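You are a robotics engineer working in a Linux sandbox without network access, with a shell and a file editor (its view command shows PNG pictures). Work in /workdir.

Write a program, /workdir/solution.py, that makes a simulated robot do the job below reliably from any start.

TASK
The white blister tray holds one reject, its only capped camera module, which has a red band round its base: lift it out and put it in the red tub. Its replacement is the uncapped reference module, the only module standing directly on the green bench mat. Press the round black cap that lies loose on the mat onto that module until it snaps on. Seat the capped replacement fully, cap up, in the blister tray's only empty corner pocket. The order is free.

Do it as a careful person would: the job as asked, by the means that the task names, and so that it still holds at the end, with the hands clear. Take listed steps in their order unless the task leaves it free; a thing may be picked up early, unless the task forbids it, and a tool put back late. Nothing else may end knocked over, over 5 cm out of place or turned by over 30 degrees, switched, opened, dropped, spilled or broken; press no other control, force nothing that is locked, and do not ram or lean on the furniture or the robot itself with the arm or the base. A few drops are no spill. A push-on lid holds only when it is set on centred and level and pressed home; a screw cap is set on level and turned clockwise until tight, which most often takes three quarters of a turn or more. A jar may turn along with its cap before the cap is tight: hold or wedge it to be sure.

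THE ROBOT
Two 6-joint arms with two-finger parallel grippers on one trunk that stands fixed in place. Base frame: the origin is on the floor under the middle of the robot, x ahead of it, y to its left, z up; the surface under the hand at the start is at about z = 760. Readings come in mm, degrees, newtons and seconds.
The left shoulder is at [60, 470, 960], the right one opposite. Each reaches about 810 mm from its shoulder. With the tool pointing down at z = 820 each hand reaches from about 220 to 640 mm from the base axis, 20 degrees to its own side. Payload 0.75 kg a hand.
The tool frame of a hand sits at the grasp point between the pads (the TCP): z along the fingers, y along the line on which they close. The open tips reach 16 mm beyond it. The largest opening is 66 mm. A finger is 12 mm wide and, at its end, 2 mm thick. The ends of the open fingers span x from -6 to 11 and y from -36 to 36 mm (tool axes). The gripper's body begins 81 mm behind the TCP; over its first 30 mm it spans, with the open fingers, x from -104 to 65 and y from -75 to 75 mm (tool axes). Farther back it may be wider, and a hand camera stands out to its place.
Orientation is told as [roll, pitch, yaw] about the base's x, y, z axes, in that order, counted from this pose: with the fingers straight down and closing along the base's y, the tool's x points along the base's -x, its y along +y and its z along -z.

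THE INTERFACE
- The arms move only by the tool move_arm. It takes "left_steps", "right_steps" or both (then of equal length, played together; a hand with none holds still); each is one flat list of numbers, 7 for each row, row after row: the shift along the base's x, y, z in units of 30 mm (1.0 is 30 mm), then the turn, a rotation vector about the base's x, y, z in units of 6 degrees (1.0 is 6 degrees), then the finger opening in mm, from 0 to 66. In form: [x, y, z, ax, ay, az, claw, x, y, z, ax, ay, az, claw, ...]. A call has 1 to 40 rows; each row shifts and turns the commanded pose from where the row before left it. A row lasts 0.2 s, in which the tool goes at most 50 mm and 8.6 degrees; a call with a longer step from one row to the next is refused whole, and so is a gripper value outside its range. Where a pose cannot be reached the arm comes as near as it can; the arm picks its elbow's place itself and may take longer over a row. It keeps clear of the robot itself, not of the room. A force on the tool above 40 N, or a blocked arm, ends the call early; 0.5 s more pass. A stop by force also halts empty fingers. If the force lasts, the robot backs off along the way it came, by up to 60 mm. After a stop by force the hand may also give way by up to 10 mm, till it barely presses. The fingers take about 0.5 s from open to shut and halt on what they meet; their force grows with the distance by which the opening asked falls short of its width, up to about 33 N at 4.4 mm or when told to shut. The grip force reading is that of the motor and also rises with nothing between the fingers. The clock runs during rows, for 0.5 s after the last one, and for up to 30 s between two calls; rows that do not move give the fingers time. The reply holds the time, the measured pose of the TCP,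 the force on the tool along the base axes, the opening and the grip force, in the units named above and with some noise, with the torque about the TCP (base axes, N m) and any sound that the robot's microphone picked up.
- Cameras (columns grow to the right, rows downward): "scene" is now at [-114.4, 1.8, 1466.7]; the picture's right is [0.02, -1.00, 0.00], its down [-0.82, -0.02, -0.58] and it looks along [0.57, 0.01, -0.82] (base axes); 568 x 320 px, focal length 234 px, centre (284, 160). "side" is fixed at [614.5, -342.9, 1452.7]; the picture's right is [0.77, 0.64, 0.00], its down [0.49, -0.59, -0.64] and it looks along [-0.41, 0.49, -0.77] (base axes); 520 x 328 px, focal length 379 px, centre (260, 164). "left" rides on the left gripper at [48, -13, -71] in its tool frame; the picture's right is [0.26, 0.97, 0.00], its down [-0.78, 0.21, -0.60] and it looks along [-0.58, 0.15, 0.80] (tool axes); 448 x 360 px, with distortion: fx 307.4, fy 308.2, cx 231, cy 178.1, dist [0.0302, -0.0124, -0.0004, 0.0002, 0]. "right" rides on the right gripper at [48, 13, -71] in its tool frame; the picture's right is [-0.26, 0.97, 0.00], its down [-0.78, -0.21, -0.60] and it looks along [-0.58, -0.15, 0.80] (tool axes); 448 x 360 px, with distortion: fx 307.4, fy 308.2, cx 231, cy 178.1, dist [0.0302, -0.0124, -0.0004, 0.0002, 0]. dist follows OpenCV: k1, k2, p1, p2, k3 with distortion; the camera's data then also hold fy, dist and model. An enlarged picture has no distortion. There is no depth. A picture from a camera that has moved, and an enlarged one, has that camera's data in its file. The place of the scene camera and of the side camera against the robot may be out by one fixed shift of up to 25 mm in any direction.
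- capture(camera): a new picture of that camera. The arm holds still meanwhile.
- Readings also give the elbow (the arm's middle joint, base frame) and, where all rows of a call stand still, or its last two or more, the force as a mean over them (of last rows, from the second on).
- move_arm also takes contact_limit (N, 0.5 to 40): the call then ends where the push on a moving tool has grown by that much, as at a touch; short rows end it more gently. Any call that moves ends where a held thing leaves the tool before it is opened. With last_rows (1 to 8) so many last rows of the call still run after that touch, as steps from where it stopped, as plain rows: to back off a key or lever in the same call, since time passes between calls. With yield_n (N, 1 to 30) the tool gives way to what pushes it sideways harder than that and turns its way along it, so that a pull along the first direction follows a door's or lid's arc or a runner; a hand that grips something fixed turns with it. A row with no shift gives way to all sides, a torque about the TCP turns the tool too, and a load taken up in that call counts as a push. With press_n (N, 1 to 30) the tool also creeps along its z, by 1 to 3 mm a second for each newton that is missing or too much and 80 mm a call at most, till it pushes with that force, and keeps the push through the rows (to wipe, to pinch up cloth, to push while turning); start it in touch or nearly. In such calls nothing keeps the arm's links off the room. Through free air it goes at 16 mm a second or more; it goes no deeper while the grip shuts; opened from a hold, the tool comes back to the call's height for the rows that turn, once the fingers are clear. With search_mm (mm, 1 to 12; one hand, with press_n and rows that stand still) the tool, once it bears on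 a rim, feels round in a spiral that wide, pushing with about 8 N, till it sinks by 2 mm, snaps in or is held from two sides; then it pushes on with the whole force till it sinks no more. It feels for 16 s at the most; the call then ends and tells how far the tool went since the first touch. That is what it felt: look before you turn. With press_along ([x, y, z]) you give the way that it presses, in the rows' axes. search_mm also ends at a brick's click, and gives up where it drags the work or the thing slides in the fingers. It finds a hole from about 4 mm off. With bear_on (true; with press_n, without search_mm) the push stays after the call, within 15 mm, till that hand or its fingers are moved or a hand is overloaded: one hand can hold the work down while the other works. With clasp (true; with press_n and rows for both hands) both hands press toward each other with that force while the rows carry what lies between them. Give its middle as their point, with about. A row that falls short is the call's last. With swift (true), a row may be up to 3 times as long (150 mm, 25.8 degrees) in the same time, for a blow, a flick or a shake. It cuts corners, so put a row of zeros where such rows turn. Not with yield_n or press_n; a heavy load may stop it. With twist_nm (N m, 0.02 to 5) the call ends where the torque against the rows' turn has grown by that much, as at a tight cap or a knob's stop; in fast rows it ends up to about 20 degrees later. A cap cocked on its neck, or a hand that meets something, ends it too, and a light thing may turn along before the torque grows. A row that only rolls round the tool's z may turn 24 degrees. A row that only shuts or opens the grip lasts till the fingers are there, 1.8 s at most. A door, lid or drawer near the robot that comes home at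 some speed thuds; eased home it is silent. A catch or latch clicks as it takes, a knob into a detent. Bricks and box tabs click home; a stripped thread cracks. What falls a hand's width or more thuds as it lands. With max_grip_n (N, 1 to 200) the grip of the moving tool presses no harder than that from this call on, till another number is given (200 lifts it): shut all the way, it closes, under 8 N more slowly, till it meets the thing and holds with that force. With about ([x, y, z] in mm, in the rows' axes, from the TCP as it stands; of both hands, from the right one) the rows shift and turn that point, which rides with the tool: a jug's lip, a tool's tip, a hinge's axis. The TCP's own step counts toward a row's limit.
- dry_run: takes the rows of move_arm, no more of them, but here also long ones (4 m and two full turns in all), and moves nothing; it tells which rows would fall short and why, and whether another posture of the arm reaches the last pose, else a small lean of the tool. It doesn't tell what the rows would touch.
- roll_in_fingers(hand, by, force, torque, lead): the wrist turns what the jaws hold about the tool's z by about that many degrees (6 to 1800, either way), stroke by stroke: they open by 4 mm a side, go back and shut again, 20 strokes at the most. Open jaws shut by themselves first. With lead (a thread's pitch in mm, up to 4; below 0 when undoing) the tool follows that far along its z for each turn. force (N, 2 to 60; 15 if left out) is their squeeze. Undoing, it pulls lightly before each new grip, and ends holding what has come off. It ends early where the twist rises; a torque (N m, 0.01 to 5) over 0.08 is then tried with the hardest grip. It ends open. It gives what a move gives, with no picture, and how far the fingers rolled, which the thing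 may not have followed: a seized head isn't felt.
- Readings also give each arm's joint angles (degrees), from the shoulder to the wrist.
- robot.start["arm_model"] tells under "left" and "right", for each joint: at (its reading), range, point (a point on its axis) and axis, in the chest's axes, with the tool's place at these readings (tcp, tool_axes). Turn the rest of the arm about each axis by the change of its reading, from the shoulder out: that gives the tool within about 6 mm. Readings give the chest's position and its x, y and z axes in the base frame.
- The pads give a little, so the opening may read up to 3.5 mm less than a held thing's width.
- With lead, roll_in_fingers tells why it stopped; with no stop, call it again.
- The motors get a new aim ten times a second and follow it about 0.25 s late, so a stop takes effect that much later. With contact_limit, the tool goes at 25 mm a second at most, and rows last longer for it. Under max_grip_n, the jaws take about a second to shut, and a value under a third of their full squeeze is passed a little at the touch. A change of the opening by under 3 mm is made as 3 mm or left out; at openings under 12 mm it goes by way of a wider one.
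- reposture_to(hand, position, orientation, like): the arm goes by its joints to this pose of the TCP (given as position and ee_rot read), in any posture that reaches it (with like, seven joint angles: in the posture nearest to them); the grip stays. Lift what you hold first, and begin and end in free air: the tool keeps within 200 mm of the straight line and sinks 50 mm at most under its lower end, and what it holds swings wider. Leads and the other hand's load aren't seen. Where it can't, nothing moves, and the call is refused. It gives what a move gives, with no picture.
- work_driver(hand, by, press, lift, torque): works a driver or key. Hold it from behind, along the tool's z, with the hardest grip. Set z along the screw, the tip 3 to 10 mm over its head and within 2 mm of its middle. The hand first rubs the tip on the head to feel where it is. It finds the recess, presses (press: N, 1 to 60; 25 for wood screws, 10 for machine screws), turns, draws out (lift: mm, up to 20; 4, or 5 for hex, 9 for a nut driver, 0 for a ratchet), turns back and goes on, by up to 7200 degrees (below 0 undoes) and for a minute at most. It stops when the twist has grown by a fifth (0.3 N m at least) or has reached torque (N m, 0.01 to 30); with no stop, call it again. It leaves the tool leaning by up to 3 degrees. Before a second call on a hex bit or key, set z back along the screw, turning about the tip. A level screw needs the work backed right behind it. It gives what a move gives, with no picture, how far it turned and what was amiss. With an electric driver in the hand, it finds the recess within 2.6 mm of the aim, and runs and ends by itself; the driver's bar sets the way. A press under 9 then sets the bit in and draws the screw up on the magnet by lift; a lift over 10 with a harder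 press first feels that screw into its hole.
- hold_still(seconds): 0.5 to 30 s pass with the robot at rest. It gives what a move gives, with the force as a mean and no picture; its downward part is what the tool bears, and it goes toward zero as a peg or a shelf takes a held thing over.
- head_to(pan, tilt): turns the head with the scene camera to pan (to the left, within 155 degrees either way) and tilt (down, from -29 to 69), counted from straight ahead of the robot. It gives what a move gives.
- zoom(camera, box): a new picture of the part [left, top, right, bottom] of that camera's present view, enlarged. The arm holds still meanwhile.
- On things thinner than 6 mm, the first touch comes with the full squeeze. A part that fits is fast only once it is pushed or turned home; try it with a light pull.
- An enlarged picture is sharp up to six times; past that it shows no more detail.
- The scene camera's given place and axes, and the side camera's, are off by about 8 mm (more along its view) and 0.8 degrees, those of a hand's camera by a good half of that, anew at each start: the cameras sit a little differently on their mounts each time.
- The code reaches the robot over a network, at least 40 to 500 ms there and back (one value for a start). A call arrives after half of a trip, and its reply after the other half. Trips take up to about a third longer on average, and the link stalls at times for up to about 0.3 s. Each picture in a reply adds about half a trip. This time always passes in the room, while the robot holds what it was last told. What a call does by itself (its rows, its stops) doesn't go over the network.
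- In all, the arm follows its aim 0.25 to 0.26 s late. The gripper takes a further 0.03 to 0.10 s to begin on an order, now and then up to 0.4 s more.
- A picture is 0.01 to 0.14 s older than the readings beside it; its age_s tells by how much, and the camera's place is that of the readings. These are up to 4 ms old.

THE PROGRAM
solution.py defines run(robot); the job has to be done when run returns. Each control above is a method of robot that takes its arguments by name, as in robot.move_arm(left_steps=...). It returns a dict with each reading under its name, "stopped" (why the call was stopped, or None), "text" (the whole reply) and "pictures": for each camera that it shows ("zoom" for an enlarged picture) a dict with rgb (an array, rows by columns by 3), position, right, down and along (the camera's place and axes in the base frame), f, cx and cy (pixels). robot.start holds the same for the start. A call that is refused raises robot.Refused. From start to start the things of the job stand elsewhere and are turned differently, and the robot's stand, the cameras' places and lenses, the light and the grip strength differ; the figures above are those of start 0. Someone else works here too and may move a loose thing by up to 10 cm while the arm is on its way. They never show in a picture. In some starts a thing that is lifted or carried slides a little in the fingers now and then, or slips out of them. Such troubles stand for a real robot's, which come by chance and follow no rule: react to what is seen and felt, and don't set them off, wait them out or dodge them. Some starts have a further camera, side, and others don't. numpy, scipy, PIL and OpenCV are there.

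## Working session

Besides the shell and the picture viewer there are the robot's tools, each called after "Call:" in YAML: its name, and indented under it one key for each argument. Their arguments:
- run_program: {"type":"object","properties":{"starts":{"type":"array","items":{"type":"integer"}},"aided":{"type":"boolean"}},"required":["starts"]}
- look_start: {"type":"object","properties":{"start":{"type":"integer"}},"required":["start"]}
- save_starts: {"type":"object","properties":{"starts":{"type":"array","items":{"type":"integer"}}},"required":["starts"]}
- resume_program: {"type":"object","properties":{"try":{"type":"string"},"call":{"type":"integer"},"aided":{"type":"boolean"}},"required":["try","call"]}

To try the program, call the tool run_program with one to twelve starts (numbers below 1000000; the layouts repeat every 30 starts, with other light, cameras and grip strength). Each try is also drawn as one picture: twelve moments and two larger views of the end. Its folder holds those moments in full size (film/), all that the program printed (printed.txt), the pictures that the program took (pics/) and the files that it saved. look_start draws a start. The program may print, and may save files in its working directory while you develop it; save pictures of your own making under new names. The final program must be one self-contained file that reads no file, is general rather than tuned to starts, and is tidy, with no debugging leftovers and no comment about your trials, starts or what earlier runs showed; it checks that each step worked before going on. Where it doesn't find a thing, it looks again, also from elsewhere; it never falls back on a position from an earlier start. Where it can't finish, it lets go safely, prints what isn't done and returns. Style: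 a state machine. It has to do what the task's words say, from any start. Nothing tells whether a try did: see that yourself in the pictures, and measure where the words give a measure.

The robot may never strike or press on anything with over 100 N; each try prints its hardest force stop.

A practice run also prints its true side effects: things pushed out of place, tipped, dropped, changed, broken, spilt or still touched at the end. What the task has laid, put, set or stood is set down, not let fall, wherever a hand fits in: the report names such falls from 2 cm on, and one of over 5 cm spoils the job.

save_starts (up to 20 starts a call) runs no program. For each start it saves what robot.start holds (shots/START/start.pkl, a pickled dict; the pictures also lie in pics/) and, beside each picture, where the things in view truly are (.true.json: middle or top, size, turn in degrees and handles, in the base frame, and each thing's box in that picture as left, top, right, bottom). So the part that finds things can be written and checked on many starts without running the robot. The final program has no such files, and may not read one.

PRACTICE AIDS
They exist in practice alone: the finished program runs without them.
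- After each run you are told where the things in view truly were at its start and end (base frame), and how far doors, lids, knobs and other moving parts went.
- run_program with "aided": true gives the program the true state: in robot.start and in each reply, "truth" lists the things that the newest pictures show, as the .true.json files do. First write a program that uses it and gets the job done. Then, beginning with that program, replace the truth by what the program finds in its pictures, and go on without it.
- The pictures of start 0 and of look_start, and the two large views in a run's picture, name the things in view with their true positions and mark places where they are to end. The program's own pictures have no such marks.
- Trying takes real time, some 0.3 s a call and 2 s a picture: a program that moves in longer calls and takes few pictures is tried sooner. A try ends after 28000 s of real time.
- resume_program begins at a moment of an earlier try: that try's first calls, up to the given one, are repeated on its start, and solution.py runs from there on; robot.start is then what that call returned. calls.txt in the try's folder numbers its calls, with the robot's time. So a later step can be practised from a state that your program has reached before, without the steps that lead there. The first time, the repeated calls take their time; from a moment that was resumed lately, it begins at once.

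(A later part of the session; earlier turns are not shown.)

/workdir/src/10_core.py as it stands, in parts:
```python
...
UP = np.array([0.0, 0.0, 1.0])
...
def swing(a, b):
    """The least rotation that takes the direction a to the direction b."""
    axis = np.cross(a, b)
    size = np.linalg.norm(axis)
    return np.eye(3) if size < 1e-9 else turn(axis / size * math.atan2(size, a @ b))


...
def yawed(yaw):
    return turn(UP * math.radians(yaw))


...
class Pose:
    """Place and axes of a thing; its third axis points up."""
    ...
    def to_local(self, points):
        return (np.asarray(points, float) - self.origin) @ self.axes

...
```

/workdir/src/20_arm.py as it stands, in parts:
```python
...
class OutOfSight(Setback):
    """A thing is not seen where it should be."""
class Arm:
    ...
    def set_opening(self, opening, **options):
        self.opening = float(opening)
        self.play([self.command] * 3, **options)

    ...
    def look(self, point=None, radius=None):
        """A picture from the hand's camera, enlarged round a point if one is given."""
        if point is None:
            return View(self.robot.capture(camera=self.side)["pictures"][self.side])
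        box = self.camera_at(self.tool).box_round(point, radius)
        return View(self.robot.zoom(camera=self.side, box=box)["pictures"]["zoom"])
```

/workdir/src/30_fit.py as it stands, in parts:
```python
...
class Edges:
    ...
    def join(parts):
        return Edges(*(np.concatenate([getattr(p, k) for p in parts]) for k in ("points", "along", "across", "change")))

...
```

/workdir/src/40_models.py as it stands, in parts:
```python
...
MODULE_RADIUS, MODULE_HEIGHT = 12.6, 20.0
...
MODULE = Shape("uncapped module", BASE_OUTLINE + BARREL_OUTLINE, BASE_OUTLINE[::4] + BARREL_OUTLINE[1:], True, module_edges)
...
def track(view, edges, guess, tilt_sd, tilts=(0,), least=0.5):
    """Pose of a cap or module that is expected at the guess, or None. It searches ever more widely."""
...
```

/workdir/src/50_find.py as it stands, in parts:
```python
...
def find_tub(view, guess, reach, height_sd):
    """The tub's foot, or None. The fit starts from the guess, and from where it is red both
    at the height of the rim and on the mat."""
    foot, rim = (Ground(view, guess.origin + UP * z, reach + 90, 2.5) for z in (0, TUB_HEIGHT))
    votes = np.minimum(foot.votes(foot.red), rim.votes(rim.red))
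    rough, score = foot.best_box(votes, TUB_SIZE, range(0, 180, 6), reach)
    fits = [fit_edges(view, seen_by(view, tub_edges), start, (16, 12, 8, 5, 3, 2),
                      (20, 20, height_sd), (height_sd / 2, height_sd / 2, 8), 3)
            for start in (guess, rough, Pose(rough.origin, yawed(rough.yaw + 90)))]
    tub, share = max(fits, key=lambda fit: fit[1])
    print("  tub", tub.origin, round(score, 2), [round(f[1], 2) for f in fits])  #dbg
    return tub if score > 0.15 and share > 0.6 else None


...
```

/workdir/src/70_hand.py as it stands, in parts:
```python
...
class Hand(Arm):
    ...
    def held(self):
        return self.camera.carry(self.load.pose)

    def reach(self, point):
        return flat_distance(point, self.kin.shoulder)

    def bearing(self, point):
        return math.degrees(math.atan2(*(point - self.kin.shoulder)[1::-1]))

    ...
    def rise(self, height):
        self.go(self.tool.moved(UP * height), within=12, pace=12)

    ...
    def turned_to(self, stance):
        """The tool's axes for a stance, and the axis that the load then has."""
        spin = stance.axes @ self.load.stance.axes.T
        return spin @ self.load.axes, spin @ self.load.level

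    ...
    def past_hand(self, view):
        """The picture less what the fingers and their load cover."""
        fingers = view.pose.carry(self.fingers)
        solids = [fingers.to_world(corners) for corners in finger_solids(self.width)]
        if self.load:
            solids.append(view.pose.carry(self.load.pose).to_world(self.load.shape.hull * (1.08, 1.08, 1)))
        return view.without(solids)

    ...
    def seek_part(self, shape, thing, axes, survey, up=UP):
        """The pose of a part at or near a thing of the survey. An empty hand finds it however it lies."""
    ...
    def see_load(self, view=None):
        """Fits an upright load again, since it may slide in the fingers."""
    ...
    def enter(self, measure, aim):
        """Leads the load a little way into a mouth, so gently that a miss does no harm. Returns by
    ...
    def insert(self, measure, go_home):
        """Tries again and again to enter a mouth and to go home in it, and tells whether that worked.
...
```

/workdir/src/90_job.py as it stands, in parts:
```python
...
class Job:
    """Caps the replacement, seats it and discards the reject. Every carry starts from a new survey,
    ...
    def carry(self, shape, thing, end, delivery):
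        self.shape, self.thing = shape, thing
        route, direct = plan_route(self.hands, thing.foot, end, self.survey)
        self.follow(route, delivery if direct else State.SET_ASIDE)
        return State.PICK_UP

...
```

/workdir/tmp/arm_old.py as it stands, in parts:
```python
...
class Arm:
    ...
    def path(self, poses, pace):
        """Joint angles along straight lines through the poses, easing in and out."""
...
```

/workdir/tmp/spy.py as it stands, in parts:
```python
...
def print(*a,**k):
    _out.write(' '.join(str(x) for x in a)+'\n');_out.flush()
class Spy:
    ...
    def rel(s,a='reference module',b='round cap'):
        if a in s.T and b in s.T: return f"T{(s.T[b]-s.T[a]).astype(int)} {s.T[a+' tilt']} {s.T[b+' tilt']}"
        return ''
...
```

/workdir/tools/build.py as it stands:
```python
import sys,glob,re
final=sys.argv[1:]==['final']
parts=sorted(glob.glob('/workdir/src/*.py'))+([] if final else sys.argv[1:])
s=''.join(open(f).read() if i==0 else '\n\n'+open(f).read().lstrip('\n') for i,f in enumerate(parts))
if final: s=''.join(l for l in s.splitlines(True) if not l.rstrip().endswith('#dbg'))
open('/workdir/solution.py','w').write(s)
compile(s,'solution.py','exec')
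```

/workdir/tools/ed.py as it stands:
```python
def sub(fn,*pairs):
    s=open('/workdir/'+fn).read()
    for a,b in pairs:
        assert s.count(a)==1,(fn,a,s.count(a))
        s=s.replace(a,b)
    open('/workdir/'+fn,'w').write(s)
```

```bash
cd /workdir; python3 - <<'E'
import sys;sys.path.insert(0,'tools')
from ed import sub
sub('src/50_find.py',("return tub if score > 0.15 and share > 0.6 else None","return tub if score > 0.75 or (score > 0.15 and share > 0.6) else None"))
E
cat > tmp/expN.py <<'E'
def _press(self):
    hand = self.hand
    hand.set_opening(0, max_grip_n=200.0)
    axes, up = hand.turned_to(self.route.end)
    module, level = hand.seek_part(MODULE, self.module, axes, self.survey, up), swing(UP, up)
    frame = yawed(hand.bearing(module.origin))
    last=[]
    def measure():
        nonlocal module
        apart = np.linalg.norm(hand.held.origin - module.origin)
        view = hand.look((hand.held.origin + module.origin) / 2 + UP * 5, 22 + 0.28 * apart)
        cap = hand.see_load(view)
        seen = track(hand.past_hand(view), module_edges, Pose(module.origin, level), 0.5)
        if seen is None:
            raise OutOfSight("the module is no longer where it was")
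        module = seen
        last[:]=[frame.T @ level @ module.to_local(cap.origin),frame.T @ (cap.up - module.up)]
        return cap, module.carry(Pose(UP * MODULE_HEIGHT))
    rng=np.random.default_rng(int(module.origin[0]*100))
    for k in range(14):
        aim=np.r_[rng.uniform(-.7,.7,2),0]
        miss=hand.enter(measure,frame@aim)
        if miss is None: print('ENT none')
        else:
            pre=last[0].copy()
            try:
                measure();post=last[0]
            except OutOfSight:
                post=np.zeros(3)
            t=[t for t in self.robot.truth if t['name']=='reference module']
            print('ENT',hand.side,round(hand.reach(module.origin)),round(hand.bearing(module.origin)),t[0]['yaw'] if t else 999,self.route.end.tilt,aim,pre,frame.T@miss,post,last[1],self.robot.rel())
        hand.rise(26)
    raise ZeroDivisionError
Job.press_cap=_press
E
python3 tools/build.py tmp/expN.py tmp/spy.py
```

```text
(no output)
```

Call:
run_program:
  starts: [0,1,3,5,8,12,13,16]
  aided: true

```text
start 0: the program ran to its end; ended at 264 s after 230 calls; force stops 0; side effects: reference module/cap is still touched; picture: runs/024_start0/film.png
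truly, at the start (base frame, mm): red-banded reject module middle [432.0, -153.0, 771.0], turned -90.0 degrees; reject tub middle [326.0, 44.0, 777.0], turned -179.0 degrees; reference module middle [406.0, 35.0, 770.0], turned -52.0 degrees; fourth end pocket top [432.0, -86.0, 761.0], turned 90.0 degrees; round cap middle [432.0, -153.0, 778.0], turned -90.0 degrees; camera module middle [432.0, -220.0, 771.0], turned 90.0 degrees; camera module middle [431.0, -254.0, 771.0], turned 89.0 degrees; camera module middle [466.0, -221.0, 771.0], turned 88.0 degrees; camera module middle [500.0, -120.0, 771.0], turned 90.0 degrees; camera module middle [500.0, -154.0, 771.0], turned 88.0 degrees; camera module middle [499.0, -86.0, 771.0], turned 91.0 degrees; camera module middle [499.0, -187.0, 771.0], turned 98.0 degrees; camera module middle [466.0, -254.0, 771.0], turned 85.0 degrees; camera module middle [500.0, -221.0, 771.0], turned 93.0 degrees; round cap middle [470.0, 130.0, 766.0], turned -90.0 degrees; camera module middle [533.0, -154.0, 771.0], turned 95.0 degrees
truly, at the end (base frame, mm): red-banded reject module middle [432.0, -153.0, 771.0], turned -90.0 degrees; reject tub middle [326.0, 44.0, 777.0], turned -179.0 degrees; reference module middle [413.0, 37.0, 770.0], turned -42.0 degrees; fourth end pocket top [432.0, -86.0, 761.0], turned 90.0 degrees; round cap middle [414.0, 35.0, 807.0], turned -110.0 degrees; camera module middle [499.0, -86.0, 771.0], turned 91.0 degrees; camera module middle [533.0, -86.0, 771.0], turned 89.0 degrees; camera module middle [500.0, -120.0, 771.0], turned 90.0 degrees; round cap middle [432.0, -153.0, 778.0], turned -90.0 degrees; camera module middle [567.0, -86.0, 771.0], turned 85.0 degrees; camera module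 middle [534.0, -119.0, 771.0], turned 90.0 degrees; camera module middle [500.0, -154.0, 771.0], turned 88.0 degrees; camera module middle [567.0, -120.0, 771.0], turned 90.0 degrees; camera module middle [601.0, -86.0, 771.0], turned 96.0 degrees; camera module middle [533.0, -154.0, 771.0], turned 95.0 degrees; camera module middle [499.0, -187.0, 771.0], turned 98.0 degrees

start 1: the program ran to its end; ended at 200 s after 225 calls; force stops 0; side effects: reference module/cap is still touched; picture: runs/024_start1/film.png
truly, at the start (base frame, mm): red-banded reject module middle [382.0, -103.0, 771.0], turned -90.0 degrees; reject tub middle [298.0, 120.0, 777.0], turned 64.0 degrees; reference module middle [443.0, 91.0, 770.0], turned -164.0 degrees; fourth end pocket top [382.0, -36.0, 761.0], turned 90.0 degrees; round cap middle [382.0, -103.0, 778.0], turned -90.0 degrees; round cap middle [420.0, 180.0, 766.0], turned -90.0 degrees; camera module middle [382.0, -170.0, 771.0], turned 90.0 degrees; camera module middle [416.0, -171.0, 771.0], turned 88.0 degrees; camera module middle [381.0, -205.0, 771.0], turned 89.0 degrees; camera module middle [450.0, -104.0, 771.0], turned 88.0 degrees; camera module middle [449.0, -137.0, 771.0], turned 98.0 degrees; camera module middle [450.0, -70.0, 771.0], turned 90.0 degrees; camera module middle [416.0, -204.0, 771.0], turned 85.0 degrees; camera module middle [450.0, -171.0, 771.0], turned 93.0 degrees; camera module middle [449.0, -36.0, 771.0], turned 91.0 degrees; camera module middle [483.0, -104.0, 771.0], turned 95.0 degrees
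truly, at the end (base frame, mm): red-banded reject module middle [382.0, -103.0, 771.0], turned -90.0 degrees; reject tub middle [298.0, 120.0, 777.0], turned 64.0 degrees; reference module middle [447.0, 88.0, 770.0], turned -163.0 degrees; fourth end pocket top [382.0, -36.0, 761.0], turned 90.0 degrees; round cap middle [450.0, 88.0, 806.0], turned -87.0 degrees; camera module middle [449.0, -36.0, 771.0], turned 91.0 degrees; camera module middle [483.0, -36.0, 771.0], turned 89.0 degrees; camera module middle [517.0, -36.0, 771.0], turned 85.0 degrees; round cap middle [607.0, 49.0, 785.0], turned 80.0 degrees; camera module middle [450.0, -70.0, 771.0], turned 90.0 degrees; round cap middle [614.0, 84.0, 785.0], turned -150.0 degrees; camera module middle [607.0, 49.0, 778.0], turned 80.0 degrees; camera module middle [551.0, -36.0, 771.0], turned 96.0 degrees; camera module middle [484.0, -69.0, 771.0], turned 90.0 degrees; camera module middle [614.0, 84.0, 778.0], turned -150.0 degrees; camera module middle [517.0, -70.0, 771.0], turned 90.0 degrees

start 3: the program ran to its end; ended at 1084 s after 717 calls; force stops 2, the hardest at 40 N; side effects: none; picture: runs/024_start3/film.png
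truly, at the start (base frame, mm): red-banded reject module middle [432.0, -153.0, 771.0], turned -90.0 degrees; reject tub middle [366.0, 79.0, 777.0], turned 25.0 degrees; reference module middle [515.0, 64.0, 770.0], turned 44.0 degrees; fourth end pocket top [432.0, -86.0, 761.0], turned 90.0 degrees; round cap middle [432.0, -153.0, 778.0], turned -90.0 degrees; camera module middle [432.0, -220.0, 771.0], turned 90.0 degrees; camera module middle [431.0, -254.0, 771.0], turned 89.0 degrees; camera module middle [466.0, -221.0, 771.0], turned 88.0 degrees; round cap middle [470.0, 130.0, 766.0], turned -90.0 degrees; camera module middle [466.0, -254.0, 771.0], turned 85.0 degrees; camera module middle [500.0, -154.0, 771.0], turned 88.0 degrees; camera module middle [500.0, -120.0, 771.0], turned 90.0 degrees; camera module middle [499.0, -187.0, 771.0], turned 98.0 degrees; camera module middle [499.0, -86.0, 771.0], turned 91.0 degrees; camera module middle [500.0, -221.0, 771.0], turned 93.0 degrees; camera module middle [500.0, -255.0, 771.0], turned 97.0 degrees
truly, at the end (base frame, mm): red-banded reject module middle [432.0, -153.0, 771.0], turned -90.0 degrees; reject tub middle [391.0, 5.0, 777.0], turned 28.0 degrees; reference module middle [393.0, 123.0, 770.0], turned 41.0 degrees; fourth end pocket top [432.0, -86.0, 761.0], turned 90.0 degrees; camera module middle [431.0, -254.0, 771.0], turned 89.0 degrees; camera module middle [432.0, -220.0, 771.0], turned 90.0 degrees; camera module middle [466.0, -254.0, 771.0], turned 85.0 degrees; camera module middle [466.0, -221.0, 771.0], turned 88.0 degrees; camera module middle [500.0, -255.0, 771.0], turned 97.0 degrees; round cap middle [461.0, 190.0, 766.0], turned 123.0 degrees; round cap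 middle [432.0, -153.0, 778.0], turned -90.0 degrees; camera module middle [500.0, -221.0, 771.0], turned 93.0 degrees; camera module middle [533.0, -254.0, 771.0], turned 86.0 degrees; camera module middle [499.0, -187.0, 771.0], turned 98.0 degrees; camera module middle [534.0, -221.0, 771.0], turned 90.0 degrees; camera module middle [500.0, -154.0, 771.0], turned 88.0 degrees

start 5: the program ran to its end; ended at 232 s after 232 calls; force stops 0; side effects: reference module/cap is still touched; picture: runs/024_start5/film.png
truly, at the start (base frame, mm): red-banded reject module middle [432.0, -153.0, 771.0], turned -90.0 degrees; reject tub middle [335.0, 30.0, 777.0], turned -59.0 degrees; reference module middle [463.0, -7.0, 770.0], turned -32.0 degrees; fourth end pocket top [432.0, -86.0, 761.0], turned 90.0 degrees; round cap middle [432.0, -153.0, 778.0], turned -90.0 degrees; camera module middle [432.0, -220.0, 771.0], turned 90.0 degrees; camera module middle [431.0, -255.0, 771.0], turned 89.0 degrees; camera module middle [466.0, -221.0, 771.0], turned 88.0 degrees; camera module middle [466.0, -254.0, 771.0], turned 85.0 degrees; camera module middle [499.0, -187.0, 771.0], turned 98.0 degrees; camera module middle [500.0, -154.0, 771.0], turned 88.0 degrees; round cap middle [470.0, 130.0, 766.0], turned -90.0 degrees; camera module middle [500.0, -221.0, 771.0], turned 93.0 degrees; camera module middle [500.0, -120.0, 771.0], turned 90.0 degrees; camera module middle [500.0, -255.0, 771.0], turned 97.0 degrees; camera module middle [499.0, -86.0, 771.0], turned 91.0 degrees
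truly, at the end (base frame, mm): red-banded reject module middle [432.0, -153.0, 771.0], turned -90.0 degrees; reject tub middle [335.0, 30.0, 777.0], turned -59.0 degrees; reference module middle [467.0, -10.0, 770.0], turned -25.0 degrees; fourth end pocket top [432.0, -86.0, 761.0], turned 90.0 degrees; round cap middle [468.0, -11.0, 805.0], turned -90.0 degrees; camera module middle [499.0, -86.0, 771.0], turned 91.0 degrees; camera module middle [533.0, -86.0, 771.0], turned 89.0 degrees; camera module middle [500.0, -120.0, 771.0], turned 90.0 degrees; camera module middle [567.0, -86.0, 771.0], turned 85.0 degrees; camera module middle [534.0, -119.0, 771.0], turned 90.0 degrees; round cap middle [432.0, -153.0, 778.0], turned -90.0 degrees; camera module middle [500.0, -154.0, 771.0], turned 88.0 degrees; camera module middle [567.0, -120.0, 771.0], turned 90.0 degrees; camera module middle [601.0, -86.0, 771.0], turned 96.0 degrees; camera module middle [533.0, -154.0, 771.0], turned 95.0 degrees; camera module middle [600.0, -120.0, 771.0], turned 96.0 degrees

start 8: the program ran to its end; ended at 201 s after 227 calls; force stops 0; side effects: reference module/cap is still touched; picture: runs/024_start8/film.png
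truly, at the start (base frame, mm): red-banded reject module middle [432.0, -53.0, 771.0], turned -90.0 degrees; reject tub middle [372.0, 141.0, 777.0], turned 43.0 degrees; reference module middle [520.0, 179.0, 770.0], turned -123.0 degrees; fourth end pocket top [432.0, 14.0, 761.0], turned 90.0 degrees; round cap middle [432.0, -53.0, 778.0], turned -90.0 degrees; camera module middle [432.0, -120.0, 771.0], turned 90.0 degrees; camera module middle [431.0, -155.0, 771.0], turned 89.0 degrees; camera module middle [466.0, -121.0, 771.0], turned 88.0 degrees; camera module middle [466.0, -154.0, 771.0], turned 85.0 degrees; camera module middle [499.0, -87.0, 771.0], turned 98.0 degrees; camera module middle [500.0, -121.0, 771.0], turned 93.0 degrees; camera module middle [500.0, -54.0, 771.0], turned 88.0 degrees; camera module middle [500.0, -155.0, 771.0], turned 97.0 degrees; camera module middle [500.0, -20.0, 771.0], turned 90.0 degrees; round cap middle [470.0, 230.0, 766.0], turned -90.0 degrees; camera module middle [533.0, -87.0, 771.0], turned 98.0 degrees
truly, at the end (base frame, mm): red-banded reject module middle [432.0, -53.0, 771.0], turned -90.0 degrees; reject tub middle [372.0, 141.0, 777.0], turned 43.0 degrees; reference module middle [528.0, 179.0, 770.0], turned -104.0 degrees; fourth end pocket top [432.0, 14.0, 761.0], turned 90.0 degrees; round cap middle [531.0, 177.0, 809.0], turned -79.0 degrees; round cap middle [664.0, 134.0, 785.0], turned -150.0 degrees; camera module middle [664.0, 134.0, 778.0], turned -150.0 degrees; round cap middle [657.0, 99.0, 785.0], turned 80.0 degrees; camera module middle [657.0, 99.0, 778.0], turned 80.0 degrees; camera module middle [533.0, 14.0, 771.0], turned 89.0 degrees; camera module middle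 [499.0, 14.0, 771.0], turned 91.0 degrees; camera module middle [567.0, 14.0, 771.0], turned 85.0 degrees; round cap middle [698.0, 142.0, 785.0], turned -145.0 degrees; camera module middle [698.0, 142.0, 778.0], turned -145.0 degrees; round cap middle [689.0, 97.0, 785.0], turned -140.0 degrees; camera module middle [689.0, 97.0, 778.0], turned -140.0 degrees

start 12: the program ran to its end; ended at 193 s after 227 calls; force stops 0; side effects: reference module/cap is still touched; picture: runs/024_start12/film.png
truly, at the start (base frame, mm): red-banded reject module middle [382.0, -203.0, 771.0], turned -90.0 degrees; reject tub middle [307.0, 25.0, 777.0], turned -52.0 degrees; reference module middle [498.0, 50.0, 770.0], turned 11.0 degrees; fourth end pocket top [382.0, -136.0, 761.0], turned 90.0 degrees; round cap middle [420.0, 80.0, 766.0], turned -90.0 degrees; camera module middle [416.0, -271.0, 771.0], turned 88.0 degrees; camera module middle [416.0, -304.0, 771.0], turned 85.0 degrees; camera module middle [450.0, -271.0, 771.0], turned 93.0 degrees; camera module middle [382.0, -270.0, 771.0], turned 90.0 degrees; camera module middle [450.0, -305.0, 771.0], turned 97.0 degrees; camera module middle [381.0, -305.0, 771.0], turned 89.0 degrees; round cap middle [382.0, -203.0, 778.0], turned -90.0 degrees; camera module middle [449.0, -237.0, 771.0], turned 98.0 degrees; camera module middle [484.0, -271.0, 771.0], turned 90.0 degrees; camera module middle [483.0, -304.0, 771.0], turned 86.0 degrees; camera module middle [483.0, -237.0, 771.0], turned 98.0 degrees
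truly, at the end (base frame, mm): red-banded reject module middle [382.0, -203.0, 771.0], turned -90.0 degrees; reject tub middle [307.0, 25.0, 777.0], turned -52.0 degrees; reference module middle [502.0, 50.0, 770.0], turned 14.0 degrees; fourth end pocket top [382.0, -136.0, 761.0], turned 90.0 degrees; round cap middle [506.0, 47.0, 807.0], turned -87.0 degrees; round cap middle [614.0, -16.0, 785.0], turned -150.0 degrees; camera module middle [614.0, -16.0, 778.0], turned -150.0 degrees; round cap middle [607.0, -51.0, 785.0], turned 80.0 degrees; camera module middle [607.0, -51.0, 778.0], turned 80.0 degrees; round cap middle [648.0, -8.0, 785.0], turned -145.0 degrees; camera module middle [648.0, -8.0, 778.0], turned -145.0 degrees; round cap middle [639.0, -53.0, 785.0], turned -140.0 degrees; camera module middle [639.0, -53.0, 778.0], turned -140.0 degrees; camera module middle [517.0, -136.0, 771.0], turned 85.0 degrees; camera module middle [483.0, -136.0, 771.0], turned 89.0 degrees; camera module middle [551.0, -136.0, 771.0], turned 96.0 degrees

start 13: the program ran to its end; ended at 883 s after 586 calls; force stops 0; side effects: none; picture: runs/024_start13/film.png
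truly, at the start (base frame, mm): red-banded reject module middle [382.0, -3.0, 771.0], turned -90.0 degrees; reject tub middle [307.0, 215.0, 777.0], turned -131.0 degrees; reference module middle [474.0, 231.0, 770.0], turned 85.0 degrees; fourth end pocket top [382.0, 64.0, 761.0], turned 90.0 degrees; round cap middle [382.0, -3.0, 778.0], turned -90.0 degrees; camera module middle [382.0, -70.0, 771.0], turned 90.0 degrees; camera module middle [381.0, -104.0, 771.0], turned 89.0 degrees; camera module middle [416.0, -71.0, 771.0], turned 88.0 degrees; camera module middle [416.0, -104.0, 771.0], turned 85.0 degrees; camera module middle [450.0, -71.0, 771.0], turned 93.0 degrees; camera module middle [449.0, -37.0, 771.0], turned 98.0 degrees; camera module middle [450.0, -105.0, 771.0], turned 97.0 degrees; camera module middle [450.0, -4.0, 771.0], turned 88.0 degrees; camera module middle [450.0, 30.0, 771.0], turned 90.0 degrees; camera module middle [484.0, -71.0, 771.0], turned 90.0 degrees; camera module middle [483.0, -37.0, 771.0], turned 98.0 degrees
truly, at the end (base frame, mm): red-banded reject module middle [382.0, -3.0, 771.0], turned -90.0 degrees; reject tub middle [307.0, 215.0, 777.0], turned -131.0 degrees; reference module middle [378.0, 366.0, 770.0], turned 157.0 degrees; fourth end pocket top [382.0, 64.0, 761.0], turned 90.0 degrees; round cap middle [451.0, 283.0, 766.0], turned -5.0 degrees; camera module middle [381.0, -104.0, 771.0], turned 89.0 degrees; camera module middle [416.0, -104.0, 771.0], turned 85.0 degrees; camera module middle [382.0, -70.0, 771.0], turned 90.0 degrees; camera module middle [450.0, -105.0, 771.0], turned 97.0 degrees; camera module middle [416.0, -71.0, 771.0], turned 88.0 degrees; round cap middle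 [592.0, -466.0, 770.0], turned -90.0 degrees; camera module middle [483.0, -104.0, 771.0], turned 86.0 degrees; cap tub middle [600.0, -485.0, 785.0], turned -90.0 degrees; round cap middle [594.0, -500.0, 770.0], turned -90.0 degrees; camera module middle [449.0, 64.0, 771.0], turned 91.0 degrees; camera module middle [450.0, -71.0, 771.0], turned 93.0 degrees

start 16: the program ran to its end; ended at 1239 s after 725 calls; force stops 2, the hardest at 40 N; side effects: none; picture: runs/024_start16/film.png
truly, at the start (base frame, mm): red-banded reject module middle [432.0, -153.0, 771.0], turned -90.0 degrees; reject tub middle [328.0, -34.0, 777.0], turned -15.0 degrees; reference module middle [493.0, 40.0, 770.0], turned -90.0 degrees; fourth end pocket top [432.0, -86.0, 761.0], turned 90.0 degrees; round cap middle [432.0, -153.0, 778.0], turned -90.0 degrees; camera module middle [432.0, -220.0, 771.0], turned 90.0 degrees; camera module middle [431.0, -255.0, 771.0], turned 89.0 degrees; camera module middle [466.0, -221.0, 771.0], turned 88.0 degrees; camera module middle [466.0, -254.0, 771.0], turned 85.0 degrees; camera module middle [499.0, -187.0, 771.0], turned 98.0 degrees; camera module middle [500.0, -154.0, 771.0], turned 88.0 degrees; camera module middle [500.0, -221.0, 771.0], turned 93.0 degrees; round cap middle [470.0, 130.0, 766.0], turned -90.0 degrees; camera module middle [500.0, -120.0, 771.0], turned 90.0 degrees; camera module middle [500.0, -255.0, 771.0], turned 97.0 degrees; camera module middle [499.0, -86.0, 771.0], turned 91.0 degrees
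truly, at the end (base frame, mm): red-banded reject module middle [432.0, -154.0, 771.0], turned -90.0 degrees; reject tub middle [305.0, -69.0, 777.0], turned -19.0 degrees; reference module middle [510.0, 235.0, 770.0], turned -33.0 degrees; fourth end pocket top [432.0, -86.0, 761.0], turned 90.0 degrees; camera module middle [432.0, -255.0, 771.0], turned 89.0 degrees; camera module middle [432.0, -221.0, 771.0], turned 90.0 degrees; camera module middle [466.0, -255.0, 771.0], turned 85.0 degrees; camera module middle [466.0, -221.0, 771.0], turned 88.0 degrees; camera module middle [500.0, -255.0, 771.0], turned 97.0 degrees; round cap middle [432.0, -154.0, 778.0], turned -90.0 degrees; camera module middle [500.0, -221.0, 771.0], turned 93.0 degrees; camera module middle [534.0, -255.0, 771.0], turned 86.0 degrees; round cap middle [412.0, 106.0, 766.0], turned -34.0 degrees; camera module middle [499.0, -187.0, 771.0], turned 98.0 degrees; camera module middle [534.0, -221.0, 771.0], turned 90.0 degrees; camera module middle [500.0, -154.0, 771.0], turned 88.0 degrees
```

```bash
cd /workdir; for s in 3 13 16; do echo "-- $s"; grep -E '^[A-Z_]+:|!!|^route|^calls|Error|File|^ENT|^survey' runs/024_start$s/log.txt | sed 's/  */ /g;s/\[ /[/g' | cut -c1-170 | head -34; done
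```

```text
-- 3
survey [534.44 -164.29 771.00] [354.77 86.03 759.98] loose cap[457 136] uncapped module[501 70]
route left 0.0 PRESS_CAP [(519, 0, 20), (596, 0, 20)]
ENT left 611 -42 44.0 20 [-0.24 -0.26 0.00] [-2.36 -1.18 23.89] [0.29 -0.01 1.16] [0.53 -0.27 18.28] [0.01 0.00 0.00] T[0 -1 14] 0 0
ENT left 613 -42 42.0 20 [0.15 -0.20 0.00] [-1.03 -1.08 25.35] [0.01 -0.64 -1.47] [0.56 -0.43 16.11] [0.01 -0.00 -0.00] T[0 0 12] 0 0
ENT left 613 -42 42.0 20 [-0.22 -0.01 0.00] [-0.97 -1.74 26.42] [0.22 -0.62 2.61] [0.06 -0.26 18.69] [-0.02 -0.00 -0.00] T[0 1 15] 3 1
ENT left 613 -42 42.0 20 [0.14 0.05 0.00] [-2.48 -1.35 24.05] [0.67 -0.58 2.71] [2.57 -0.23 20.17] [0.00 -0.00 0.00] T[2 -2 16] 0 0
ENT left 613 -42 42.0 20 [-0.44 0.44 0.00] [-2.51 -1.11 25.62] [1.54 -0.57 2.39] [0.00 0.00 0.00] [0.01 0.01 0.00] T[0 -1 14] 8 0
ENT left 614 -42 42.0 20 [-0.01 0.27 0.00] [-3.14 -1.55 25.14] [1.03 -1.18 2.70] [0.00 0.00 0.00] [0.01 0.01 0.00] T[1 -1 14] 9 1
ENT left 614 -42 41.0 20 [-0.41 0.60 0.00] [-2.87 -0.45 24.95] [0.19 -0.69 2.82] [0.00 0.00 0.00] [0.01 -0.00 -0.00] T[0 0 15] 6 0
ENT left 613 -42 42.0 20 [-0.69 -0.57 0.00] [-1.57 -1.66 25.31] [1.45 -0.86 2.79] [2.35 -0.71 15.33] [-0.02 0.00 0.00] T[0 -1 15] 6 1
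ENT left 615 -42 41.0 20 [0.04 -0.39 0.00] [-2.40 -1.46 24.67] [1.24 -0.04 2.93] [2.71 -0.22 20.25] [0.00 0.00 0.00] T[2 -1 16] 0 0
ENT left 616 -42 41.0 20 [0.18 0.61 0.00] [-2.62 -1.88 24.17] [-0.96 0.58 0.12] [0.57 1.59 17.57] [0.01 0.01 0.00] T[2 2 13] 0 0
ENT left 617 -41 40.0 20 [0.41 0.59 0.00] [-1.85 -0.85 24.03] [-0.94 -1.02 -0.50] [0.60 -0.05 16.90] [0.01 -0.00 -0.00] T[1 0 12] 0 0
ENT left 618 -41 40.0 20 [0.39 -0.25 0.00] [-2.50 -1.25 24.07] [0.04 -0.61 2.64] [2.29 -0.57 20.18] [0.01 0.00 -0.00] T[2 -1 16] 0 0
ENT left 618 -42 39.0 20 [0.03 -0.52 0.00] [-0.31 -1.71 25.15] [0.06 0.23 0.94] [0.29 -0.03 18.38] [0.01 -0.00 -0.00] T[1 0 14] 0 0
 !! stopped 228 stopped in row 3 (left hand): the held thing left the tool; the commanded pose is now the measured one
PRESS_CAP: the left arm was stopped: stopped in row 3 (left hand): the held thing left the tool; the commanded pose is now the measured one
survey [534.40 -164.29 771.00] [379.03 12.34 759.99] uncapped module[508 67] None[480 89] None[582 58]
route left 0.0 PRESS_CAP [(567, 0, 20), (603, 0, 20)]
PICK_UP: no hand can carry the loose cap from [480.00 89.00 760.00]
survey [534.37 -164.32 771.00] [379.03 12.30 759.98] uncapped module[508 67] None[480 89]
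route left 13.5 PRESS_CAP [(589, 15, 16), (603, -15, 16)]
route left 36.9 SET_ASIDE [(604, 1, 30), (470, 60, -34)]
PICK_UP: the loose cap is no longer where it was
survey [534.37 -164.32 771.00] [378.90 12.26 759.99] uncapped module[508 67] None[480 89]
route left 0.0 PRESS_CAP [(567, 0, 20), (603, 0, 20)]
route left 30.6 SET_ASIDE [(567, -30, 38), (470, 60, -34)]
SET_ASIDE: the left arm cannot reach [425.00 151.00 783.00]
RECOVER: the left arm cannot reach [408.00 151.00 787.00]
survey [534.37 -164.32 771.00] [379.00 12.32 759.99] uncapped module[508 67] None[618 365]
route left 0.3 PRESS_CAP [(568, 15, 20), (603, 0, 20)]
PICK_UP: the left hand does not see the loose cap
survey [534.38 -164.32 771.00] [379.14 12.18 759.98] None[400 156] uncapped module[508 67] None[582 60] None[574 398]
route left 0.0 PRESS_CAP [(463, 0, 20), (603, 0, 20)]
-- 13
survey [479.90 -6.79 771.00] [287.55 227.66 759.99] uncapped module[452 244] loose cap[398 294]
route left 0.1 PRESS_CAP [(381, 0, 16), (452, 0, 16)]
ENT left 475 -30 85.0 16 [-0.06 -0.45 0.00] [-2.19 -1.60 25.49] [2.22 0.27 1.91] [0.00 0.00 0.00] [0.01 -0.00 -0.00] T[1 0 13] 12 4
 !! stopped 56 stopped in row 3 (left hand): the held thing left the tool; the commanded pose is now the measured one
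PRESS_CAP: the left arm was stopped: stopped in row 3 (left hand): the held thing left the tool; the commanded pose is now the measured one
survey [479.90 -6.79 771.00] [287.58 227.68 759.99] uncapped module[453 244] None[458 206]
route left 1.7 PRESS_CAP [(477, -15, 16), (453, 0, 16)]
PICK_UP: the loose cap is no longer where it was
survey [479.91 -6.80 771.00] [287.82 228.07 759.99] uncapped module[453 244] None[458 206]
route left 1.7 PRESS_CAP [(477, -15, 16), (453, 0, 16)]
PICK_UP: the loose cap is no longer where it was
survey [479.91 -6.80 771.00] [287.68 227.87 759.99] uncapped module[453 244] None[458 206]
route left 1.7 PRESS_CAP [(477, -15, 16), (453, 0, 16)]
route left 1.9 SET_ASIDE [(477, -43, -2), (469, 0, 22)]
survey [479.91 -6.79 771.00] [287.58 227.75 759.99] uncapped module[392 196] None[458 208]
route left 0.5 PRESS_CAP [(476, 0, 16), (430, -15, 16)]
route left 29.2 SET_ASIDE [(457, -30, -26), (452, -30, 38)]
survey [479.91 -6.80 771.00] [287.57 227.75 759.99] None[446 344]
route left 0.0 SET_ASIDE [(406, 0, 14), (452, 0, 14)]
route left 15.5 SET_ASIDE [(432, -37, 38), (331, 0, -34)]
survey [479.90 -6.80 771.00] [287.65 227.85 759.99] uncapped module[354 380] None[458 208]
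route left 1.3 PRESS_CAP [(476, 0, 16), (308, 15, 16)]
route left 30.1 SET_ASIDE [(476, -30, 38), (433, -60, -34)]
survey [479.91 -6.80 771.00] [287.49 227.66 759.99] uncapped module[354 380] None[429 298]
route left 1.3 PRESS_CAP [(407, 0, 16), (308, 15, 16)]
route left 2.5 PRESS_CAP [(309, 15, 16), (308, 15, 16)]
PICK_UP: the loose cap is no longer where it was
survey [479.91 -6.79 771.00] [287.52 227.67 759.99] uncapped module[354 380]
route left 2.6 PRESS_CAP [(332, 0, 16), (308, 15, 16)]
route left 19.2 SET_ASIDE [(447, 48, 38), (456, -30, -26)]
PICK_UP: the loose cap is no longer where it was
survey [479.91 -6.80 771.00] [287.51 227.69 759.99] uncapped module[354 380] None[429 298]
route left 1.3 PRESS_CAP [(407, 0, 16), (308, 15, 16)]
route left 2.5 PRESS_CAP [(309, 15, 16), (308, 15, 16)]
-- 16
survey [541.88 -152.78 771.00] [324.06 -15.90 759.99] uncapped module[486 57] loose cap[465 148]
route left 0.0 PRESS_CAP [(517, 0, 20), (593, 0, 20)]
ENT left 614 -44 -90.0 20 [0.58 0.23 0.00] [-1.27 -1.45 24.85] [0.11 -0.64 -0.25] [1.49 -0.80 17.00] [0.00 -0.00 -0.00] T[0 -1 13] 0 1
ENT left 615 -44 -90.0 20 [-0.66 -0.25 0.00] [-2.55 -1.89 23.91] [1.04 1.53 2.40] [0.00 0.00 0.00] [0.01 0.00 -0.00] T[0 0 14] 10 0
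ENT left 616 -44 -91.0 20 [-0.13 0.19 0.00] [-1.79 -2.29 25.03] [0.36 0.70 -0.39] [0.68 -0.00 17.20] [0.00 0.01 0.00] T[1 0 13] 0 0
ENT left 617 -44 -90.0 20 [0.61 -0.08 0.00] [-2.03 -1.80 23.65] [1.57 0.02 2.95] [5.07 -0.58 20.16] [-0.00 0.00 0.00] T[3 -2 16] 0 1
ENT left 617 -44 -91.0 20 [0.11 -0.46 0.00] [-1.25 -1.39 23.90] [-0.08 0.49 -0.18] [1.39 -0.70 17.23] [-0.00 0.00 0.00] T[1 0 13] 0 1
ENT left 618 -44 -90.0 20 [0.53 0.34 0.00] [-2.15 -1.21 24.78] [2.03 -0.06 2.98] [4.51 0.03 20.21] [-0.01 0.01 0.00] T[3 -2 16] 0 1
ENT left 617 -44 -90.0 20 [-0.41 -0.19 0.00] [-1.60 -0.84 24.67] [0.61 0.89 2.78] [2.70 0.01 15.61] [-0.03 -0.00 0.00] T[0 0 15] 6 1
 !! stopped 147 stopped in row 2 (left hand): the held thing left the tool; the commanded pose is now the measured one
PRESS_CAP: the left arm was stopped: stopped in row 2 (left hand): the held thing left the tool; the commanded pose is now the measured one
survey [541.86 -152.77 771.00] [324.05 -15.92 759.99] loose cap[502 56]
route left 0.0 PRESS_CAP [(606, 0, 20), (593, 0, 20)]
 !! stopped 180 stopped in row 3 (left hand): the held thing left the tool; the commanded pose is now the measured one
PRESS_CAP: the left arm was stopped: stopped in row 3 (left hand): the held thing left the tool; the commanded pose is now the measured one
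survey [541.85 -152.77 771.00] [324.12 -15.90 759.99] uncapped module[492 55] None[447 38] None[590 70]
route left 0.2 PRESS_CAP [(580, 15, 20), (599, 0, 20)]
route left 16.7 SET_ASIDE [(580, 29, 6), (470, -30, 38)]
PICK_UP: the loose cap is no longer where it was
survey [541.85 -152.77 771.00] [324.09 -15.88 759.99] uncapped module[492 55] None[447 38] None[590 68]
route left 0.2 PRESS_CAP [(580, 15, 20), (599, 0, 20)]
route left 34.2 SET_ASIDE [(628, 9, 38), (469, -60, -34)]
 !! stopped 218 stopped in row 15 (left hand): the force on the tool passed its limit at 40 N (the readings are from after the stop); the commanded pose is now the measur
PICK_UP: the left arm was stopped: stopped in row 15 (left hand): the force on the tool passed its limit at 40 N (the readings are from after the stop); the commanded pos
survey [541.86 -152.77 771.00] [324.08 -15.89 759.99] uncapped module[492 55] None[446 38] None[590 68]
route left 0.2 PRESS_CAP [(579, 0, 20), (599, 0, 20)]
route left 30.6 SET_ASIDE [(638, -42, 38), (484, -60, -34)]
PICK_UP: the loose cap is no longer where it was
survey [541.85 -152.77 771.00] [324.12 -15.89 759.99] uncapped module[492 55] None[446 40] None[590 70]
route left 0.2 PRESS_CAP [(578, 0, 20), (599, 0, 20)]
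route left 29.8 SET_ASIDE [(605, -39, 38), (454, -30, -34)]
PICK_UP: the loose cap is no longer where it was
survey [541.86 -152.77 771.00] [324.05 -15.92 759.99] uncapped module[492 55] None[446 38]
route left 0.2 PRESS_CAP [(579, 0, 20), (599, 0, 20)]
```

```bash
cd /workdir; cat > tmp/ent.py <<'E'
import sys,re,glob,numpy as np,cv2
np.set_printoptions(precision=2,suppress=True,floatmode='fixed',sign=' ')
V=lambda s:np.array(s.split(),float)
R=[]
for d in sorted(glob.glob('/workdir/runs/'+sys.argv[1]+'*'),key=lambda d:int(d.split('start')[-1])):
    rows=[]
    for l in open(d+'/log.txt'):
        if l.startswith('ENT') and 'none' not in l:
            w=l.split();aim,pre,miss,post,tl,T=map(V,re.findall(r'\[(.*?)\]',l))
            mt,ct=map(float,w[-2:])
            rows.append((float(w[2]),float(w[3]),float(w[4]),aim,pre,miss,post,T,mt,ct))
    if not rows: continue
    ok=[r[7][2]<=14 and r[8]<=1 for r in rows];tip=[r[8]>1 for r in rows]
    print(d[-8:],'reach',rows[0][0],'barrel',[round((r[2]-r[1])%180) for r in rows[::6]],'n',len(rows),'ok',sum(ok),'tip',sum(tip),'max',max(r[8] for r in rows),
      'miss ok',np.mean([r[5] for r,o in zip(rows,ok) if o],0) if any(ok) else '',np.std([r[5] for r,o in zip(rows,ok) if o],0) if any(ok) else '')
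    print('    ',' '.join(f"{'+' if o else 't' if t else '-'}({r[3][0]:.1f},{r[3][1]:.1f})" for r,o,t in sorted(zip(rows,ok,tip),key=lambda x:x[0][3][0])))
E
python3 tmp/ent.py 024
```

```text
4_start0 reach 562.0 barrel [1, 10, 10] n 14 ok 14 tip 0 max 0.0 miss ok [ 0.08 -0.24  0.10] [ 0.50  0.54  0.51]
     +(-0.6,0.1) +(-0.5,0.4) +(-0.5,0.7) +(-0.4,0.7) +(-0.2,-0.2) +(-0.2,-0.6) +(-0.1,0.5) +(0.0,-0.1) +(0.0,0.1) +(0.1,-0.3) +(0.2,-0.6) +(0.2,0.7) +(0.5,-0.5) +(0.5,-0.4)
4_start1 reach 543.0 barrel [62, 62, 63] n 13 ok 11 tip 1 max 7.0 miss ok [ 0.06  0.08 -0.19] [ 0.44  0.46  0.41]
     +(-0.6,0.6) +(-0.6,-0.2) +(-0.6,-0.5) +(-0.4,-0.2) -(-0.3,-0.5) +(-0.2,-0.6) +(-0.1,-0.2) +(-0.1,-0.2) +(0.0,-0.3) +(0.1,-0.5) t(0.4,0.4) +(0.4,0.3) +(0.4,0.6)
4_start3 reach 611.0 barrel [86, 83, 81] n 13 ok 5 tip 5 max 9.0 miss ok [-0.31 -0.17  0.05] [ 0.53  0.58  0.96]
     t(-0.7,-0.6) t(-0.4,0.4) t(-0.4,0.6) +(-0.2,-0.3) t(-0.2,-0.0) t(-0.0,0.3) +(0.0,-0.5) -(0.0,-0.4) -(0.1,0.1) +(0.1,-0.2) +(0.2,0.6) -(0.4,-0.2) +(0.4,0.6)
4_start5 reach 616.0 barrel [17, 18, 23] n 13 ok 9 tip 0 max 1.0 miss ok [-0.11  0.21 -0.02] [ 0.59  0.46  0.60]
     +(-0.5,0.3) -(-0.5,0.3) +(-0.2,-0.3) +(-0.2,-0.5) +(-0.2,-0.1) +(-0.2,-0.5) +(-0.1,0.1) -(-0.1,-0.7) +(0.0,0.7) -(0.1,-0.6) +(0.3,-0.2) +(0.5,-0.1) -(0.6,0.2)
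4_start8 reach 541.0 barrel [89, 92, 94] n 14 ok 11 tip 1 max 5.0 miss ok [-0.29 -0.21  0.14] [ 0.36  0.43  0.60]
     +(-0.7,-0.2) t(-0.6,0.5) +(-0.3,0.2) +(-0.3,0.6) +(-0.2,-0.3) +(-0.2,-0.4) +(-0.1,-0.0) +(-0.0,-0.1) +(0.1,-0.4) +(0.3,0.0) +(0.4,0.6) -(0.5,0.1) -(0.6,0.4) +(0.7,-0.4)
_start12 reach 611.0 barrel [56, 57, 58] n 13 ok 5 tip 0 max 1.0 miss ok [-0.61 -0.33 -0.31] [ 0.22  0.42  0.48]
     -(-0.3,-0.0) +(-0.3,-0.2) +(-0.2,0.3) +(-0.1,0.4) -(0.0,-0.2) -(0.1,-0.1) +(0.1,0.2) -(0.2,-0.3) -(0.3,-0.4) -(0.4,-0.1) -(0.5,-0.3) -(0.6,-0.2) +(0.7,0.1)
_start13 reach 475.0 barrel [115] n 1 ok 0 tip 1 max 12.0 miss ok  
     t(-0.1,-0.5)
_start16 reach 614.0 barrel [134, 134] n 7 ok 3 tip 2 max 10.0 miss ok [ 0.13  0.18 -0.27] [ 0.18  0.59  0.09]
     t(-0.7,-0.2) t(-0.4,-0.2) +(-0.1,0.2) +(0.1,-0.5) -(0.5,0.3) +(0.6,0.2) -(0.6,-0.1)
```

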